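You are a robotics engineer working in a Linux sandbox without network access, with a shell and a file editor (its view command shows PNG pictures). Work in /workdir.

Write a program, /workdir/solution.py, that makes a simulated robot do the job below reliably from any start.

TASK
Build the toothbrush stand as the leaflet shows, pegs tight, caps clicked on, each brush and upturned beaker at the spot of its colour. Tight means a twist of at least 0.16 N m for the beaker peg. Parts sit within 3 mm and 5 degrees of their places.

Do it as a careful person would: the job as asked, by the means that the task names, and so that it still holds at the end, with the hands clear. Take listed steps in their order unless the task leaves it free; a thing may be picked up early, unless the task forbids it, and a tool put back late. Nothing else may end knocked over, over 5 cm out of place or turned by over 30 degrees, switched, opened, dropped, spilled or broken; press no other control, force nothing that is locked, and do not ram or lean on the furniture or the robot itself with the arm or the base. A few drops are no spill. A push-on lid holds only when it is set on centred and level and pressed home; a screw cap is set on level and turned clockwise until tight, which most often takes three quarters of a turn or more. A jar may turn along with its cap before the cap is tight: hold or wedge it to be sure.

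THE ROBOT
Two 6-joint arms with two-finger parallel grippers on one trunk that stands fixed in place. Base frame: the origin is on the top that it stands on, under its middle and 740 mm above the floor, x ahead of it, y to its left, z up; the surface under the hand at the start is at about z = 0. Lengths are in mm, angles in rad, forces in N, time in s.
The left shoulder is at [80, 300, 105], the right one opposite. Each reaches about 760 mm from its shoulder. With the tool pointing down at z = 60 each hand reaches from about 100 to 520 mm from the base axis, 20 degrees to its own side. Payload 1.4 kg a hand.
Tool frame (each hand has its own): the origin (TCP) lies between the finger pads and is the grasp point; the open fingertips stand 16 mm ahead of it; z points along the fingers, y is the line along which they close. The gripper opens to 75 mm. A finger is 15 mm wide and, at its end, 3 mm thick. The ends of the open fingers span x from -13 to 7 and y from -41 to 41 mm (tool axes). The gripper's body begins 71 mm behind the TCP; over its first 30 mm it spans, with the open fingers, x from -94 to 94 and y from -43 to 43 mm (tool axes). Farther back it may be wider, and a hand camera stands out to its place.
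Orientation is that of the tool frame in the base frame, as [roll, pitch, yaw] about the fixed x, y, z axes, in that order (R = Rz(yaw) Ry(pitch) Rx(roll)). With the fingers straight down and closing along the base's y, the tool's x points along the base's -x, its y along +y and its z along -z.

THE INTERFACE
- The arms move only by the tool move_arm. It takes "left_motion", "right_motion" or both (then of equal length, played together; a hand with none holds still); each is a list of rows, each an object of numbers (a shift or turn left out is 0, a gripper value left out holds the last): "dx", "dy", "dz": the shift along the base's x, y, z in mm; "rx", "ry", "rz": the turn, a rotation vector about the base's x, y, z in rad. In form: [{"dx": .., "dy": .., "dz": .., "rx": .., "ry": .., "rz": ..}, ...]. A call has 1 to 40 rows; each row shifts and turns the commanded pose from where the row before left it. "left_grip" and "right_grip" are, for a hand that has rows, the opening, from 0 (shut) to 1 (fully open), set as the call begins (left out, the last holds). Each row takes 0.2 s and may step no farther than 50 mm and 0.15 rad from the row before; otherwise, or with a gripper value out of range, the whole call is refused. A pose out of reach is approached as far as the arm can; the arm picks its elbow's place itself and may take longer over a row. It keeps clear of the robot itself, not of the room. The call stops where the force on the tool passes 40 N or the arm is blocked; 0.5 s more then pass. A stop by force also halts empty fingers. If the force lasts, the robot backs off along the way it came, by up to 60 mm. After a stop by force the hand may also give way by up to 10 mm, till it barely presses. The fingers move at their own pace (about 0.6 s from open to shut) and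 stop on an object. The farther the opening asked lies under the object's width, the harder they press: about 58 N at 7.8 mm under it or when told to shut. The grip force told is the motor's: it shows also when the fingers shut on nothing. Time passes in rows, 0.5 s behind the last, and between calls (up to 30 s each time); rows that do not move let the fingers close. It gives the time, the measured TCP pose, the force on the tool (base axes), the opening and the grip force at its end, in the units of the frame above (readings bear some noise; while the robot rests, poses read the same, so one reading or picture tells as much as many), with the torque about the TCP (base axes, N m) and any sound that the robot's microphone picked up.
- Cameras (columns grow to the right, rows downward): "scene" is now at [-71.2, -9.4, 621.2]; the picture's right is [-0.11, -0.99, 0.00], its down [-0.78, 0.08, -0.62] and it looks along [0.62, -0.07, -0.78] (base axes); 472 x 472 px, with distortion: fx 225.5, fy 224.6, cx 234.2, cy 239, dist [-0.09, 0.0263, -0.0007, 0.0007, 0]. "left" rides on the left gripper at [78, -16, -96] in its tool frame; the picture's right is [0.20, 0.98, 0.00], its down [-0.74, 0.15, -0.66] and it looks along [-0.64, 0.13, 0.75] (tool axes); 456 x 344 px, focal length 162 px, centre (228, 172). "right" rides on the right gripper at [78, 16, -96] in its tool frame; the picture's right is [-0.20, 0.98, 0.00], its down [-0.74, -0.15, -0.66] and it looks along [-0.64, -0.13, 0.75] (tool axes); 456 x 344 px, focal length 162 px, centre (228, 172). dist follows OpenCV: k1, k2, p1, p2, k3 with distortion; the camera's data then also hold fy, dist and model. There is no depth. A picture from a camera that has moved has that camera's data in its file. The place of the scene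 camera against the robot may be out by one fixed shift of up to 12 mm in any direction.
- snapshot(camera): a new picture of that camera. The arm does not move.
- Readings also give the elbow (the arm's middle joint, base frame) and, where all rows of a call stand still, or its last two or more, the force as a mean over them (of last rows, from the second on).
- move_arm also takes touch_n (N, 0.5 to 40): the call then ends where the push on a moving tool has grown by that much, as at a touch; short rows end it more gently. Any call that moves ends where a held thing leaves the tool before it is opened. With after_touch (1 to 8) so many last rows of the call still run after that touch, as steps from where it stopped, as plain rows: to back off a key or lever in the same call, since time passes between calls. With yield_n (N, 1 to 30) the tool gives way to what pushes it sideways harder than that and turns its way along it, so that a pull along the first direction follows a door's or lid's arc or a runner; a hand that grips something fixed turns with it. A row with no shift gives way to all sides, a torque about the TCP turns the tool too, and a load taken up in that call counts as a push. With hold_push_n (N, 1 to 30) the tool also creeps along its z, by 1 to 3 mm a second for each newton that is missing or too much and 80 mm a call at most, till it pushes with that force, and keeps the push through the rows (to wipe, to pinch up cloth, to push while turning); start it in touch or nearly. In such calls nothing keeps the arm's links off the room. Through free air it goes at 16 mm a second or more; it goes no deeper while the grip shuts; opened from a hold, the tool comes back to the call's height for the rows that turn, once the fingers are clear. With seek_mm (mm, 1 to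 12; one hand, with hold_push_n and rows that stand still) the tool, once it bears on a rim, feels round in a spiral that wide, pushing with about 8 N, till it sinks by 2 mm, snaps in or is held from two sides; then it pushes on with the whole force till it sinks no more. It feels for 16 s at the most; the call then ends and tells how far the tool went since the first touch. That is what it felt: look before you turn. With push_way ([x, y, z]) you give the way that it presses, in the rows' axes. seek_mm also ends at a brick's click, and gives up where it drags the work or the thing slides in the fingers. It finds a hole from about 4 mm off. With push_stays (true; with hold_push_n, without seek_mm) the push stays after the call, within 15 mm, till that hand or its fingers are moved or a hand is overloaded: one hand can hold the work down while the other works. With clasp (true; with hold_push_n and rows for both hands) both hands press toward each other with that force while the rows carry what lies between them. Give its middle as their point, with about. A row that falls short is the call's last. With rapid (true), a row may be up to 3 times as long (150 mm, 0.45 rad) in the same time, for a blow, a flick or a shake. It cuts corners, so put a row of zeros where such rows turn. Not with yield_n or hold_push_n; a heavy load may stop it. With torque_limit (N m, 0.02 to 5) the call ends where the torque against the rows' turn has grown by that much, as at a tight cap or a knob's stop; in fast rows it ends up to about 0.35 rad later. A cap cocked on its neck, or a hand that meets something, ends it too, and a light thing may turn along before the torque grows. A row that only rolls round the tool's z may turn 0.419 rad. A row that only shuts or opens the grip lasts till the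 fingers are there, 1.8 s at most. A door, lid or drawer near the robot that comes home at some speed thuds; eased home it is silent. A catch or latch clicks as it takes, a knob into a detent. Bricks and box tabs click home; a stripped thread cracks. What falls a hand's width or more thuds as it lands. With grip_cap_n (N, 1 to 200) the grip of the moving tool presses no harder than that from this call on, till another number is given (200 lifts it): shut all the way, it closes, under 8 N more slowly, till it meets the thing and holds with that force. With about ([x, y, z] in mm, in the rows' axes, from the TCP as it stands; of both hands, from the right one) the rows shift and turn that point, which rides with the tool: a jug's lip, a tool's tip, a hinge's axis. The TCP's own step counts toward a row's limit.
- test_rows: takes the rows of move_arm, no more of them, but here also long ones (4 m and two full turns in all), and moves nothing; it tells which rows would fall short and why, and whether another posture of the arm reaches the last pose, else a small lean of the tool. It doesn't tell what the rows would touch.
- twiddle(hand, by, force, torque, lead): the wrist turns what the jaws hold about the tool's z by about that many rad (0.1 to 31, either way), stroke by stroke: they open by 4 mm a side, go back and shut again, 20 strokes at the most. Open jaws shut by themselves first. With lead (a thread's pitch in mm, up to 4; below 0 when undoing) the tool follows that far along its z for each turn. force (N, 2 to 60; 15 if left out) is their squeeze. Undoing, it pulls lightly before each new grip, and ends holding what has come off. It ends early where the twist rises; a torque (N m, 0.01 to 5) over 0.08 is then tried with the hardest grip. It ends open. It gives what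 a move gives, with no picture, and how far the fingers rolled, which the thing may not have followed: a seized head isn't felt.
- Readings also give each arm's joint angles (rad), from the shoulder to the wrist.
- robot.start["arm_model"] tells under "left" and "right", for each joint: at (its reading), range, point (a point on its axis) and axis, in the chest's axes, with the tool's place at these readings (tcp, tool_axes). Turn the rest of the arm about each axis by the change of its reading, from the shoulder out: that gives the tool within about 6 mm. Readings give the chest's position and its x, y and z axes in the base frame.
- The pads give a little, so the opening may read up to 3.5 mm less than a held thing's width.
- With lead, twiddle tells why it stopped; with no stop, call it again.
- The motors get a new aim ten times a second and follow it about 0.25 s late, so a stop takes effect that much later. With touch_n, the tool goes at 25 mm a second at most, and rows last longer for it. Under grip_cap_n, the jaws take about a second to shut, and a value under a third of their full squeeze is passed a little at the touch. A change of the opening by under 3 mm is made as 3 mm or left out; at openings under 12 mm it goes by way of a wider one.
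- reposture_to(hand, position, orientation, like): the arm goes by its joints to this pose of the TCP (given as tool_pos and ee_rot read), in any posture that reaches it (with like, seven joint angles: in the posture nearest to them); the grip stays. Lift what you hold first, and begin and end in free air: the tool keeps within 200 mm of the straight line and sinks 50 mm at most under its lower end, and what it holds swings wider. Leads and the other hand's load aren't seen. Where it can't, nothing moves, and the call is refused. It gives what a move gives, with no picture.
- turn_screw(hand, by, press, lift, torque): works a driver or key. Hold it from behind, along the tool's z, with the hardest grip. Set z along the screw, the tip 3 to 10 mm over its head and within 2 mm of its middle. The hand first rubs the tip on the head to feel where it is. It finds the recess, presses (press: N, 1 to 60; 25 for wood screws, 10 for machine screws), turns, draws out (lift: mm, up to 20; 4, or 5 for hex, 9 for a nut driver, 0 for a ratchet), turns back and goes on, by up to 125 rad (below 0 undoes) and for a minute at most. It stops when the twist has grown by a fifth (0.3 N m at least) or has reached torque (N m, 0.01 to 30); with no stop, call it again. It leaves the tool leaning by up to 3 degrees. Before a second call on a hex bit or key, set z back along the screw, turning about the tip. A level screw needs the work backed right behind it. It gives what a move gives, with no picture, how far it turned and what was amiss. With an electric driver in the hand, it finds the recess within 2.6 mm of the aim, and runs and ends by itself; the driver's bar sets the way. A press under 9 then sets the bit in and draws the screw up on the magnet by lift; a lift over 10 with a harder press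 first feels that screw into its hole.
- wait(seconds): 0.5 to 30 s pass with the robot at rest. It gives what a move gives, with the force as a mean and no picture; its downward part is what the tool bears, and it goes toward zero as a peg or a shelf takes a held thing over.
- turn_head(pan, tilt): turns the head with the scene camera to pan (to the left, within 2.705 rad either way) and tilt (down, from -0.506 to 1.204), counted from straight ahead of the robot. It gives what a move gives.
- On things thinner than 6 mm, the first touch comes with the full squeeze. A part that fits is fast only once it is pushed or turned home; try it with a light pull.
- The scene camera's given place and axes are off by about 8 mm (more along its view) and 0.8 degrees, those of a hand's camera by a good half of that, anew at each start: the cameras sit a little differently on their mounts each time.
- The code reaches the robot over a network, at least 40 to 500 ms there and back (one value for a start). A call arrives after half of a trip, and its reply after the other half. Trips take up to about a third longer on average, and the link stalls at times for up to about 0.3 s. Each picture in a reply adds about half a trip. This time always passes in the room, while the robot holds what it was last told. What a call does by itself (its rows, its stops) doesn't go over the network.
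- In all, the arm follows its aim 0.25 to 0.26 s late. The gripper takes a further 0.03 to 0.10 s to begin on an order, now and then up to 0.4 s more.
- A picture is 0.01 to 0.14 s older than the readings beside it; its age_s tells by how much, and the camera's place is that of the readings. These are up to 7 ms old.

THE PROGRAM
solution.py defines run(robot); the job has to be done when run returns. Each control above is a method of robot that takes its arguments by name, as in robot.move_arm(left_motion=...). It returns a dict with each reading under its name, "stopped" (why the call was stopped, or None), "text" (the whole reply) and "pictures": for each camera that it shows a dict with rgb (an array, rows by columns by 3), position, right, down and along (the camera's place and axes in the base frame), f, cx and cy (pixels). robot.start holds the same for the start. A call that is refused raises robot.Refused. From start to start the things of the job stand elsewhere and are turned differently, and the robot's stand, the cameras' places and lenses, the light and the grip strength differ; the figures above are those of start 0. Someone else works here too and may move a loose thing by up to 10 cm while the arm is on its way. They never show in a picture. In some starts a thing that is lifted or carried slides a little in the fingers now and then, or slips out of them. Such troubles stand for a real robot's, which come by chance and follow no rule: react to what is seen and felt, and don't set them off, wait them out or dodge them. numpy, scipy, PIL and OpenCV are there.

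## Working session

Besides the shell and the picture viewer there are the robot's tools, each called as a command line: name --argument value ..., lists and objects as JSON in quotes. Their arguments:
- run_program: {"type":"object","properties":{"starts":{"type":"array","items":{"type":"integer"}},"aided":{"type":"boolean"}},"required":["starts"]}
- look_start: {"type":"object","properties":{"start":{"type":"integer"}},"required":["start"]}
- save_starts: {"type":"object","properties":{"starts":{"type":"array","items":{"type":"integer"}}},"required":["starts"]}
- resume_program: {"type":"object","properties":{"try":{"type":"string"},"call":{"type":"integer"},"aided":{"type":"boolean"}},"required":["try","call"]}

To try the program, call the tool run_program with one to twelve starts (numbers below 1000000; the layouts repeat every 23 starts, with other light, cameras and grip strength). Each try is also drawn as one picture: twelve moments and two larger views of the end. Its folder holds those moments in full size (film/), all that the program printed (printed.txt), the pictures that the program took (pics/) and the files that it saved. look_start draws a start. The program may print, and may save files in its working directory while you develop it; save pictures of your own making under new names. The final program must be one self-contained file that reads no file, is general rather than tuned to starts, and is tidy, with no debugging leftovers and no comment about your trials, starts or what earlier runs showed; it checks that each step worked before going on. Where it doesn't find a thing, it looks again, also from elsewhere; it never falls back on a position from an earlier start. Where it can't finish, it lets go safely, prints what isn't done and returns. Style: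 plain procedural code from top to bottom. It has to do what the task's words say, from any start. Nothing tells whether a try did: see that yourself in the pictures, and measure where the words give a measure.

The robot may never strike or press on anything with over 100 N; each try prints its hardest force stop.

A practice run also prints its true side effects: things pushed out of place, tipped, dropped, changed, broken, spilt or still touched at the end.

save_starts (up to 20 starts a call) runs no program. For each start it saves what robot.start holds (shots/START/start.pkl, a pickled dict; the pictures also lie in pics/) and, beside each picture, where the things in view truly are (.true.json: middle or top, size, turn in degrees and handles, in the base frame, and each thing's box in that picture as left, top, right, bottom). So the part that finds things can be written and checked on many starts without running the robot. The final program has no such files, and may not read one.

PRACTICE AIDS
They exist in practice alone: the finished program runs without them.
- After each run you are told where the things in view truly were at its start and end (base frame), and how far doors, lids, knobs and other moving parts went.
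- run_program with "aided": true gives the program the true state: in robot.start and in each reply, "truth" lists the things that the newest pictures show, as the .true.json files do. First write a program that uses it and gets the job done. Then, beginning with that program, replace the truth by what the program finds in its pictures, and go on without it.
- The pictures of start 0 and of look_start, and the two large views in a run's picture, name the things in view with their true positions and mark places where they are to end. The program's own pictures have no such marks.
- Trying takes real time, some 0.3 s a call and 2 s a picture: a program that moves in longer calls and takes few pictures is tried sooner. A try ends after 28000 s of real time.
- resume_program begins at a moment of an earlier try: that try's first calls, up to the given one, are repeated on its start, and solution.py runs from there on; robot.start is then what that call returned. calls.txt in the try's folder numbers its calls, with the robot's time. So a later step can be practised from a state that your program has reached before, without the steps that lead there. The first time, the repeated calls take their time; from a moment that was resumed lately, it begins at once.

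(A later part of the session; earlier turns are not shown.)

resume_program --try "037_start170" --call 591

```text
start 170: the program ran to its end; ended at 4402 s after 1334 calls; force stops 0; side effects: stand knob1 is still touched; picture: runs/041_start170/film.png
truly, at the start (base frame, mm): drip dish middle [367.0, 149.0, 10.0], turned -22.0 degrees; brush bridge middle [247.0, 7.0, 6.0], turned -171.0 degrees; bamboo post middle [510.0, 329.0, 65.0], turned -135.0 degrees; bamboo post middle [470.0, 289.0, 65.0], turned -135.0 degrees; green beaker middle [-112.0, 25.0, 43.0], turned 156.0 degrees; orange beaker middle [-67.0, 242.0, 43.0], turned -65.0 degrees; red toothbrush middle [78.0, -85.0, 97.0], turned -135.0 degrees; yellow toothbrush middle [21.0, -141.0, 97.0], turned -135.0 degrees; pink toothbrush middle [106.0, -57.0, 97.0], turned -135.0 degrees; black toothbrush middle [49.0, -113.0, 97.0], turned -135.0 degrees; post cap middle [287.0, 467.0, 9.0], turned -41.0 degrees; beaker peg middle [323.0, 548.0, 16.0], turned -85.0 degrees; post cap middle [350.0, 455.0, 9.0], turned 167.0 degrees; beaker peg middle [565.0, 480.0, 16.0], turned 176.0 degrees; leaflet middle [475.0, -62.0, 133.0], turned -138.0 degrees; stand foot middle [211.0, 199.0, 16.0], turned -135.0 degrees
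truly, at the end (base frame, mm): drip dish middle [210.0, 200.0, 24.0], turned 45.0 degrees; brush bridge middle [366.0, 168.0, 18.0], turned -98.0 degrees; bamboo post middle [311.0, 86.0, 22.0], turned -70.0 degrees; bamboo post middle [334.0, 256.0, 29.0], turned -92.0 degrees; green beaker middle [313.0, 305.0, 76.0], turned 177.0 degrees; orange beaker middle [109.0, 99.0, 76.0], turned -175.0 degrees; red toothbrush middle [347.0, 225.0, 23.0], turned -5.0 degrees; yellow toothbrush middle [77.0, -81.0, 97.0], turned -127.0 degrees; pink toothbrush middle [308.0, 144.0, 8.0], turned 94.0 degrees; black toothbrush middle [308.0, 97.0, 12.0], turned -50.0 degrees; post cap middle [270.0, 262.0, 114.0], turned -24.0 degrees; stand foot middle [210.0, 200.0, 16.0], turned -135.0 degrees; shower gel bottle middle [151.0, -490.0, 88.0], turned -130.0 degrees; leaflet middle [475.0, -62.0, 133.0], turned -138.0 degrees
truly, parts that move: shower gel bottle flip lid turns from 0 (shut) to 150 (open) degrees: -0 at the start, -0 to -0 on the way, -0 at the end
move brush pink right tilt 60 cost 10.9 [199. 192.  18.] t=0
placed brush pink [ 0.  -0.6 -0. ] 0.018 yaw 0.00 q 0.77 t=1349
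move brush yellow left tilt -15 cost 16.7 [ 82. -82.   5.] t=1349
move brush yellow right tilt 68 cost 10.6 [224. 218.  18.] t=1410
Setback: the brush is not in its place
Setback: the brush does not go in
move cap dark left tilt -7 cost 7.9 [272. 266. 113.] t=1639
Setback: the cap is not where it was
mirage cap [536. 220.  10.]
Setback: could not find: cap
moved cap [535. 176.  10.] [536. 220.  10.]
mirage cap [536. 220.  10.]
mirage cap [536. 220.  10.]
mirage cap [537. 221.  10.]
Setback: could not find: cap
mirage cap [537. 220.  10.]
move cap dark left tilt -7 cost 8.0 [150. 144. 113.] t=2326
Setback: the cap is not where it was
mirage cap [537. 220.  10.]
Setback: could not find: cap
Setback: could not find: cap
mirage cap [537. 220.  10.]
move cap dark left tilt -15 cost 8.4 [150. 144. 113.] t=2948
Setback: the cap is not where it was
moved cap [515. 148.   9.] [537. 220.  10.]
mirage cap [537. 220.  10.]
mirage cap [503. 157.  10.]
mirage cap [513. 172.  10.]
mirage cap [530. 191.  10.]
move cap dark left tilt -7 cost 7.5 [272. 266. 113.] t=3208
Setback: the cap is not where it was
moved cap [447. 214.  10.] [530. 191.  10.]
mirage cap [530. 191.  10.]
mirage cap [530. 191.  10.]
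mirage cap [530. 191.  10.]
Setback: could not find: cap, cap
moved cap [531. 155.  10.] [530. 192.  10.]
mirage cap [530. 192.  10.]
mirage cap [530. 190.  10.]
move cap dark left tilt -15 cost 8.7 [150. 144. 113.] t=3796
Setback: the cap is not where it was
mirage cap [353.  97.   9.]
mirage cap [528. 166.  10.]
mirage cap [528. 165.  10.]
Setback: could not find: cap
mirage cap [529. 166.  10.]
mirage cap [528. 167.  10.]
move cap dark left tilt -7 cost 7.7 [272. 266. 113.] t=4318
Setback: the fingers did not close on the cap
move cap dark left tilt 0 cost 7.9 [272. 266. 113.] t=4346
clicked False -7.6
Setback: the cap does not click on
ABORT
END t=4402 cpu=651
```

```bash
cd /workdir; awk '/move brush yellow right/{f=1} f' runs/041_start170/log.txt | cut -c1-190 | head -90
```

```text
move brush yellow right tilt 68 cost 10.6 [224. 218.  18.] t=1410
    opening 25.5 25.5
#653  look right foot7/1 rack8/1 brid9/0 post8/0 brus7/0 brus9/1 brus7/1 brus9/0 dish7/0 beak8/1
#655  look right foot6/0 rack9/1 brid10/0 post9/0 brus7/0 brus8/1 brus7/0 brus10/0 dish7/0 beak8/1
    reach [ 1.  -0.5  0.2]
    gap 10.5 60.3
#659  look right foot6/2 rack!6/0 brid!5/0 post9/0 brus7/0 brus8/2 brus8/0 brus9/0 dish9/0 beak9/0
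    held [0.937 0.209 0.089 0.014 0.005 0.019] 10.5
#661  look right brus9/1 brus8/2 brus!4/1 beak8/1 cap8/0
    held [0.951 0.212 0.058 0.015 0.008 0.017] 10.5
#663  look right brus9/0 brus8/1 brus!6/2 beak7/1 cap8/1
    held [0.965 0.228 0.023 0.015 0.012 0.016] 10.5
    peck [ -4.6  -6.6  96.3 -22.3  17.   11.5] [3. 3. 8.] t=1447
    rub [ -4.1  -6.1  96.3 -23.4  19.5  13.4] [4. 4. 6.] t=1449
    peck [  1.3   2.7  80.4   5.5 -12.5  -1.1] [3. 2. 2.] t=1453
#669  look right foot8/0 brid8/1 post9/0 brus9/1 brus9/1 brus!5/2 brus7/2 beak9/0 cap6/2 cap8/1
    held [0.972 0.228 0.006 0.016 0.015 0.015] 10.5
    peck [  3.9  -0.2   3.1  -4.  -23.7  -8. ] [1. 2. 0.] t=1460
#672    shifted brush [ 2.47  8.84 -0.16  0.06 -0.02  0.01]
  look right foot8/0 brid8/2 post9/0 post10/1 brus8/1 brus8/0 brus!5/1 brus7/0 dish7/1 beak8/0 cap8/2 cap8/1
    held [ 1.421  0.248 -0.59   0.015  0.079  0.016] 10.5
Setback: the brush is not in its place
== checkpoint 672 t=1461 cpu=24
#673  look scene foot9/0 leaf10/0 rack9/0 brid!9/1 beak8/0 beak9/0 cap10/0
#675  look right brus!0/0 brus8/1 brus!0/0 beak7/0 cap!1/1
    held [0.892 0.214 0.993 0.011 0.068 0.015] 10.5
#677  look right brus!0/0 brus7/0 brus!0/0 beak!3/0 cap!0/0
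    held [0.792 0.163 1.429 0.01  0.076 0.017] 10.5
    peck [  0.1  -1.5  82.1   2.4 -12.2  -1.3] [2. 2. 2.] t=1471
#680  look right brid!2/3 brus!0/0 brus8/1 brus!0/1 brus!4/4 beak!2/2 cap!1/1
    held [0.841 0.055 1.981 0.013 0.081 0.018] 10.5
    peck [-36.7  -8.   65.1 -60.9 186.   11.6] [ 3.  1. 12.] t=1478
    rub [-33.4  -6.7  63.9 -56.  172.6  16.3] [-0. -4.  8.] t=1480
    peck [-35.3  -7.   65.3 -61.2 199.5  10.9] [ 5.  1. 12.] t=1486
    rub [-30.2  -5.6  63.1 -56.8 165.9  11. ] [-0. -4.  8.] t=1488
#687  look right brid!0/1 brus!0/0 brus8/1 brus!0/0 brus!2/1 beak!3/3 cap!1/1
    held [ 0.899 -0.002  2.425  0.014  0.084  0.018] 10.5
    peck [-36.   -9.7  64.6 -58.8 192.1   1.7] [ 4.  1. 13.] t=1495
    rub [-30.4  -5.7  61.5 -52.2 156.4   9.6] [-0. -6.  7.] t=1497
    peck [-31.4  -6.9  63.3 -54.8 204.9  -0.7] [ 4.  0. 11.] t=1503
    rub [-29.4  -5.5  60.7 -50.3 165.    3.1] [ 3.  2. 10.] t=1505
#694  look right brid!1/0 brus!0/0 brus8/1 brus!0/0 brus!2/1 beak!3/2 cap!1/0
    held [ 0.9   -0.117  3.002  0.019  0.076  0.018] 10.5
    peck [-27.9  -5.6  59.2 -54.4 185.3   8. ] [ 4.  2. 11.] t=1512
    rub [-28.9  -3.5  56.1 -46.  149.4   9.7] [ 0. -3.  8.] t=1514
    peck [-27.1 -10.   57.2 -51.3 180.7  -1.5] [ 4.  2. 11.] t=1520
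    rub [-26.  -10.9  54.2 -44.8 135.8  11.5] [-1. -4.  8.] t=1522
#701  look right brid!1/2 brus!0/0 brus7/0 brus!0/0 brus!3/2 beak!3/2 cap!0/0 cap!3/2
    held [ 0.878 -0.162  3.087  0.02   0.075  0.019] 10.5
    peck [-10.8  -3.4  48.6 -46.8 134.7  -8.2] [ 5.  2. 10.] t=1528
    rub [ -9.   -3.2  44.7 -44.7  78.7   9.1] [-2. -4.  6.] t=1530
    peck [-15.   -3.3  47.2 -42.9 124.4  -6.9] [ 5.  2. 11.] t=1535
    rub [-16.7  -4.4  43.4 -39.4  82.1  10.8] [-1. -3.  8.] t=1537
#708  look right brid!2/4 post!0/0 brus!0/0 brus6/1 brus!0/0 brus!1/4 beak!4/2 cap!0/0 cap!2/3
    held [ 0.772 -0.284  4.24   0.024  0.086  0.022] 10.5
    peck [-11.   -8.5  50.8 -49.  147.6 -10.8] [ 5.  3. 11.] t=1544
    rub [-17.9  -7.7  46.2 -35.9 108.5  -1.3] [ 0. -2.  7.] t=1545
      #712 move_arm None ['heard: pop']
    peck [ -7.7   3.9  42.7 -34.  142.3  -4.1] [ 4.  0. 10.] t=1551
    rub [-19.4   2.2  39.5 -26.9 106.2   8.7] [ 1. -1.  6.] t=1552
#715    shifted beaker [ 4.29 -4.14 -0.96  0.02  0.02  0.  ]
  look right brid!3/2 post!2/4 brus!0/0 brus!5/1 brus!0/0 brus!3/2 beak6/2 cap!0/0 cap!1/1
    held [ 0.77  -0.284  4.244  0.024  0.086  0.022] 10.5
    peck [-14.   -5.6  45.7 -37.8 158.   -8.5] [5. 1. 9.] t=1558
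    rub [-24.   -5.3  40.6 -25.2 102.5  -0.9] [-1. -3.  4.] t=1560
    peck [  4.7  -3.6  43.8 -40.7 132.9  -4. ] [ 4.  1. 10.] t=1566
    rub [-18.5  -2.5  41.6 -28.9 118.2   2.8] [2. 1. 7.] t=1568
#722  look right brid!2/3 post!2/4 brus!0/0 brus!5/1 brus!0/0 brus!3/2 beak7/1 cap!0/0 cap!0/1
    held [ 0.77  -0.285  4.248  0.024  0.086  0.022] 10.5
    peck [ -7.4   3.8  41.7 -36.6 143.   -4.3] [ 4.  1. 10.] t=1573
    rub [-22.8   1.2  38.4 -31.2  96.9   4.5] [ 1. -1.  6.] t=1575
    peck [ -3.1  -8.3  46.6 -45.3 155.9  -6.1] [ 5.  1. 11.] t=1580
    rub [-22.6  -8.2  42.3 -28.  117.7   0.8] [-2. -6.  5.] t=1582
#729  look right brid!2/4 post!0/1 brus!0/0 brus!5/0 brus!0/0 brus!1/1 beak7/2 cap!0/0 cap!1/1
    held [ 0.771 -0.286  4.257  0.024  0.086  0.022] 10.5
    peck [  5.9   6.9  40.4 -34.4 130.7 -12.2] [ 4.  0. 10.] t=1589
    rub [-15.8   4.3  39.  -27.4  98.9   0.9] [ 2. -1.  8.] t=1591
    peck [ -8.2  -0.4  42.8 -33.  142.2  -8.8] [ 4. -0. 10.] t=1596
    rub [-26.   -1.   39.1 -23.  105.1   2. ] [-0. -4.  5.] t=1598
Setback: the brush does not go in
== checkpoint 735 t=1600 cpu=33
#736  look scene foot9/1 leaf9/1 rack9/0 brid!3/0 beak!3/2 beak9/0 cap!5/0
#738    shifted brush [ 1.77  1.89  0.86  0.03 -0.02  0.04]
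    shifted beaker [ 2.43 -1.29  0.28  0.    0.   -0.  ]
  look right foot6/0 brid!0/1 post!0/0 brus!0/0 brus8/0 brus!0/0 brus!0/0 dish6/4 beak9/1
    held [ 0.377 -0.265  4.238  0.019  0.116  0.032] 10.8
    watch 69 options, worth 1.51 [196. 106. 216.]
#741    shifted brush [ -7.54 -19.16   4.31  -0.19   0.06  -0.06]
  look left rack9/1 brus9/1 beak9/1
#742    shifted beaker [ 0.71 -2.98 -0.46 -0.01  0.01 -0.  ]
```

```bash
cd /workdir/dev; OMP_NUM_THREADS=1 python st.py 041_start170 669 672 675 677 crop=80,0,380,220 sc=2 cols=2 | cut -c1-150
```

```text
    shifted brush [-2.97  4.63  0.1   0.03  0.01  0.01]
    shifted cap [ 1.54 -0.45  0.48 -0.02  0.   -0.  ]
  look right foot8/0 brid7/1 post9/0 brus9/1 brus9/1 brus!5/2 brus8/1 beak9/1 cap8/1 cap8/1
  look right foot8/0 brid8/2 post9/0 post10/1 brus8/1 brus7/2 brus!5/1 brus8/0 dish6/1 beak8/0 cap8/2 cap8/1
  look right brus!0/0 brus8/1 brus!0/0 beak7/0 cap!1/1
  look right brus!0/0 brus7/0 brus!0/0 beak!3/0 cap!0/2
```

View /workdir/v/st.png

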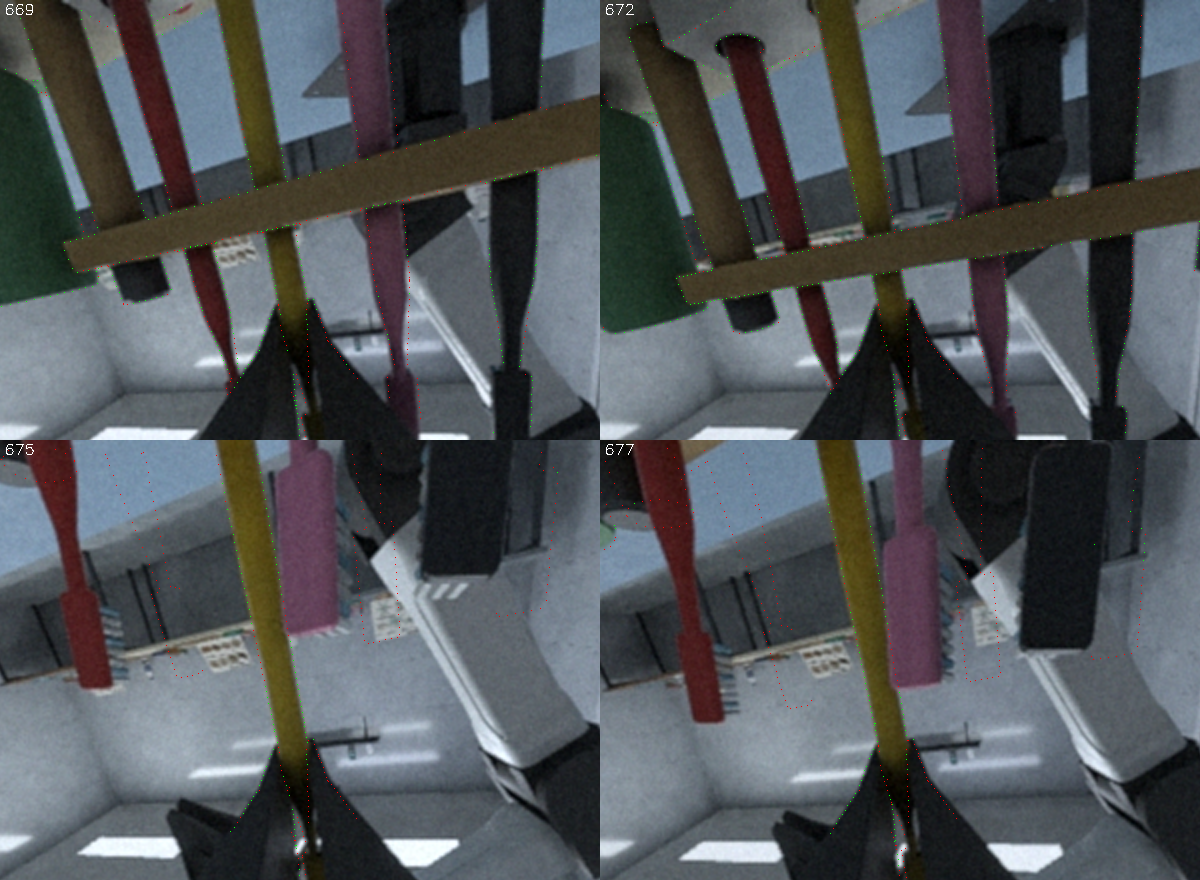

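```bash
cd /workdir/dev; python - <<'EOF'
from ed import sub
sub('k_steps','''    pivot = np.array(arm.move.joint.pivot, float)
''','''    def look_again():
        """How far off the thing shows. More than the joint has play is not believed."""
        before = arm.held.pose
        check_held(arm)
        seen = norm(miss())
        if seen > 7:
            believe(arm.held, before, 0.2 * play_of(arm.held))
        return seen

    pivot = np.array(arm.move.joint.pivot, float)
''')
sub('k_steps','''    check_held(arm)
    if norm(miss()) > 8:
        raise Setback("the %s is not in its place" % arm.held.name)
''','''    if look_again() > 18:
        raise Setback("the %s is not in its place" % arm.held.name)
''')
sub('k_steps','''        check_held(arm)
        lead -= 0.2 * np.clip(miss(), -3, 3)
''','''        seen = look_again()
        lead -= 0.2 * np.clip(miss(), -3, 3)
''')
sub('k_steps','''        if norm(miss()) < 1 and height(arm) < 3 or norm(miss()) > 8:
''','''        if seen < 1 and height(arm) < 3 or seen > 8:
''')
sub('k_steps','''def carry_on(arm):
''','''def lift_out(arm):
    """Draws the held thing straight up if it is in its place, as any other way could drag the stand along."""
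    miss, lift = misses(arm).mean(0), arm.move.joint.lift
    if norm(miss[:2]) < 40 and miss[Z] < lift - 4:
        slide(arm, shift(z=lift - miss[Z]) @ tool_now(arm), 4, free=False)


def carry_on(arm):
''')
sub('k_steps','''        return let_go(arm)
    if move.retries > 1:
''','''        return let_go(arm)
    lift_out(arm)
    if move.retries > 1:
''')
sub('/workdir/dev/tail.py','''def report():''','''    for arm in world.arms:
        if arm.held:
            arm.move.joint = next(j for j in JOINTS.values() if list(j.rims) == list(arm.move.joint.rims) and j.tilts == arm.move.joint.tilts)


def report():''')
EOF
cd ..; python dev/build.py final; cp solution.py v/final_042.py; python dev/build.py resume=runs/041_start170/cp_0672.pkl limit=2 setbacks=2 report
```

```text
(no output)
```

resume_program --try "041_start170" --call 672

```text
start 170: the program ran to its end; ended at 1529 s after 35 calls; force stops 0; side effects: none; picture: runs/042_start170/film.png
truly, at the start (base frame, mm): drip dish middle [367.0, 149.0, 10.0], turned -22.0 degrees; brush bridge middle [247.0, 7.0, 6.0], turned -171.0 degrees; bamboo post middle [510.0, 329.0, 65.0], turned -135.0 degrees; bamboo post middle [470.0, 289.0, 65.0], turned -135.0 degrees; green beaker middle [-112.0, 25.0, 43.0], turned 156.0 degrees; orange beaker middle [-67.0, 242.0, 43.0], turned -65.0 degrees; red toothbrush middle [78.0, -85.0, 97.0], turned -135.0 degrees; yellow toothbrush middle [21.0, -141.0, 97.0], turned -135.0 degrees; pink toothbrush middle [106.0, -57.0, 97.0], turned -135.0 degrees; black toothbrush middle [49.0, -113.0, 97.0], turned -135.0 degrees; post cap middle [287.0, 467.0, 9.0], turned -41.0 degrees; beaker peg middle [323.0, 548.0, 16.0], turned -85.0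 degrees; post cap middle [350.0, 455.0, 9.0], turned 167.0 degrees; beaker peg middle [565.0, 480.0, 16.0], turned 176.0 degrees; leaflet middle [475.0, -62.0, 133.0], turned -138.0 degrees; stand foot middle [211.0, 199.0, 16.0], turned -135.0 degrees
truly, at the end (base frame, mm): drip dish middle [211.0, 201.0, 24.0], turned 45.0 degrees; brush bridge middle [211.0, 201.0, 106.0], turned -135.0 degrees; bamboo post middle [150.0, 139.0, 65.0], turned 135.0 degrees; bamboo post middle [271.0, 261.0, 65.0], turned -45.0 degrees; green beaker middle [314.0, 302.0, 76.0], turned 155.0 degrees; orange beaker middle [107.0, 97.0, 76.0], turned -166.0 degrees; red toothbrush middle [246.0, 242.0, 110.0], turned -135.0 degrees; yellow toothbrush middle [221.0, 218.0, 110.0], turned -134.0 degrees; pink toothbrush middle [194.0, 192.0, 109.0], turned -136.0 degrees; black toothbrush middle [171.0, 164.0, 110.0], turned -136.0 degrees; beaker peg middle [313.0, 302.0, 68.0], turned -151.0 degrees; post cap middle [150.0, 139.0, 121.0], turned 108.0 degrees; beaker peg middle [108.0, 97.0, 68.0], turned 110.0 degrees; shower gel bottle middle [151.0, -490.0, 88.0], turned -130.0 degrees; stand foot middle [211.0, 200.0, 16.0], turned -135.0 degrees; leaflet middle [475.0, -62.0, 133.0], turned -138.0 degrees
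placed brush yellow [ 1.   0.9 -0.1] 0.029 yaw -0.00 q 0.95 t=1516
placed beaker green [ 0.4 -0.3  0.7] 0.007 yaw -1.57 q 0.75 t=1521
placed beaker orange [-1.5 -0.1  0.7] 0.006 yaw -2.62 q 0.91 t=1521
placed brush red [-1.   1.8 -1.1] 0.002 yaw 0.02 q 0.97 t=1521
placed brush yellow [ 0.4  1.  -0.2] 0.031 yaw -0.00 q 0.83 t=1521
placed brush pink [-1.2  1.  -0.2] 0.027 yaw 0.00 q 0.83 t=1521
placed brush dark [-0.3  0.4 -0.5] 0.004 yaw -0.07 q 0.98 t=1521
END t=1528 cpu=10
```

```bash
cd /workdir; cp v/final_042.py solution.py; cut -c1-150 runs/042_start170/log.txt | head -40
```

```text
== checkpoint 672 t=0 cpu=3
#673  look scene foot9/0 leaf10/0 rack9/0 brid!8/1 beak8/0 beak10/0 cap10/0
#676  look right brus8/1 brus8/1 brus6/0 beak!5/0 cap7/0
    held [0.263 0.157 0.157 0.015 0.096 0.017] 10.5
#678  look right brus8/1 brus9/1 brus!5/2 beak!5/2 cap6/2
    held [ 0.147  0.06  -0.021  0.021  0.099  0.018] 10.5
    peck [ -0.9  -7.2  95.1 -25.3   7.3  18.6] [4. 2. 7.] t=1476
    rub [  0.   -6.6  95.8 -22.2  12.3  16.5] [3. 4. 6.] t=1478
    peck [ -0.9  -3.3  95.1 -14.1   3.5   6.4] [1. 1. 4.] t=1482
    rub [ -1.3  -4.2  95.2 -20.4   7.7  11.1] [-1. -2.  1.] t=1484
#685  look right brus8/1 brus9/1 brus6/1 beak!5/0 cap!6/1
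    held [-0.039  0.002  0.701  0.021  0.106  0.019] 10.5
    peck [  2.4   2.6  85.2   2.  -14.9  -2.9] [1. 1. 2.] t=1489
#688  look right brid9/2 post9/1 brus8/2 brus8/0 brus6/3 brus8/3 beak9/1 cap7/2 cap8/2
    held [-0.104 -0.015  0.887  0.021  0.109  0.019] 10.5
    peck [ -1.6  -3.9  16.5 -19.1  11.3   5.1] [2. 0. 5.] t=1496
    rub [ -2.   -4.4  16.9 -19.7  16.7   9.6] [-1. -2.  2.] t=1498
    peck [  0.   -2.4  13.8 -14.6   2.1   1.1] [2. 0. 5.] t=1502
    rub [ -0.2   0.2   7.    5.   -3.  -13.1] [1. 0. 1.] t=1504
#695  look right foot!7/0 brid9/1 post9/0 post10/0 brus8/2 brus8/2 brus6/2 brus8/1 dish7/1 beak9/0 peg!0/0 cap8/1 cap8/1
    held [ 0.162 -0.058  0.132  0.034  0.152  0.027] 10.5
    centre [-0.1 -1.8  0. ] [  1.6  -0.1   0.5  -7.8 -17.8 -14.1] [ 1. -0.  4.] t=1508
#697  look right foot!6/1 brid6/1 post10/0 post10/0 brus9/2 brus8/1 brus7/1 brus7/1 dish8/0 beak9/0 peg!0/0 cap9/0 cap8/0
    held [ 0.258 -0.096  0.553  0.04   0.149  0.028] 10.5
          seen [ 1.3 -0.1  0. ] [ -0.7  -0.4   1.  -12.1 -15.1 -20.2] [ 1. -0.  4.] t=1508
    centre [-0.3 -0.1  0. ] [  0.4  -1.4   0.7  -6.1 -10.4 -10. ] [2. 0. 3.] t=1512
#699  look right foot!6/0 brid6/0 post9/0 post10/0 brus8/1 brus8/2 brus7/2 brus7/1 dish7/0 beak9/0 peg!0/0 cap8/0 cap8/0
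    held [ 0.194 -0.113  0.77   0.036  0.152  0.026] 10.5
          seen [0.4 0.9 0. ] [ -0.8  -1.6   0.9  -5.3 -11.1  -6.2] [2. 0. 3.] t=1512
#703  look right foot6/1 brid9/2 post9/0 post9/1 brus9/1 brus9/2 brus6/2 brus9/0 dish8/0 beak7/0 beak!5/1 cap8/0 cap8/0
placed brush yellow [ 1.   0.9 -0.1] 0.029 yaw -0.00 q 0.95 t=1516
== checkpoint 703 t=1516 cpu=9
#704  look scene foot9/0 leaf10/0 rack9/0 brid7/1 hold8/0 beak8/0 beak10/0 cap10/0
#706  look right foot!5/0 brid9/0 hold!2/0 post10/0 post9/0 brus9/0 brus8/0 brus8/1 dish8/0 beak7/0 beak9/1 cap10/0
placed beaker green [ 0.4 -0.3  0.7] 0.007 yaw -1.57 q 0.75 t=1521
placed beaker orange [-1.5 -0.1  0.7] 0.006 yaw -2.62 q 0.91 t=1521
placed brush red [-1.   1.8 -1.1] 0.002 yaw 0.02 q 0.97 t=1521
placed brush yellow [ 0.4  1.  -0.2] 0.031 yaw -0.00 q 0.83 t=1521
placed brush pink [-1.2  1.  -0.2] 0.027 yaw 0.00 q 0.83 t=1521
placed brush dark [-0.3  0.4 -0.5] 0.004 yaw -0.07 q 0.98 t=1521
```

```bash
cd /workdir; python dev/build.py final; cmp solution.py v/final_042.py && echo same; grep -c "# dev\|pickle\|open(" solution.py; wc -l solution.py
```

```text
same
0
2181 solution.py
```

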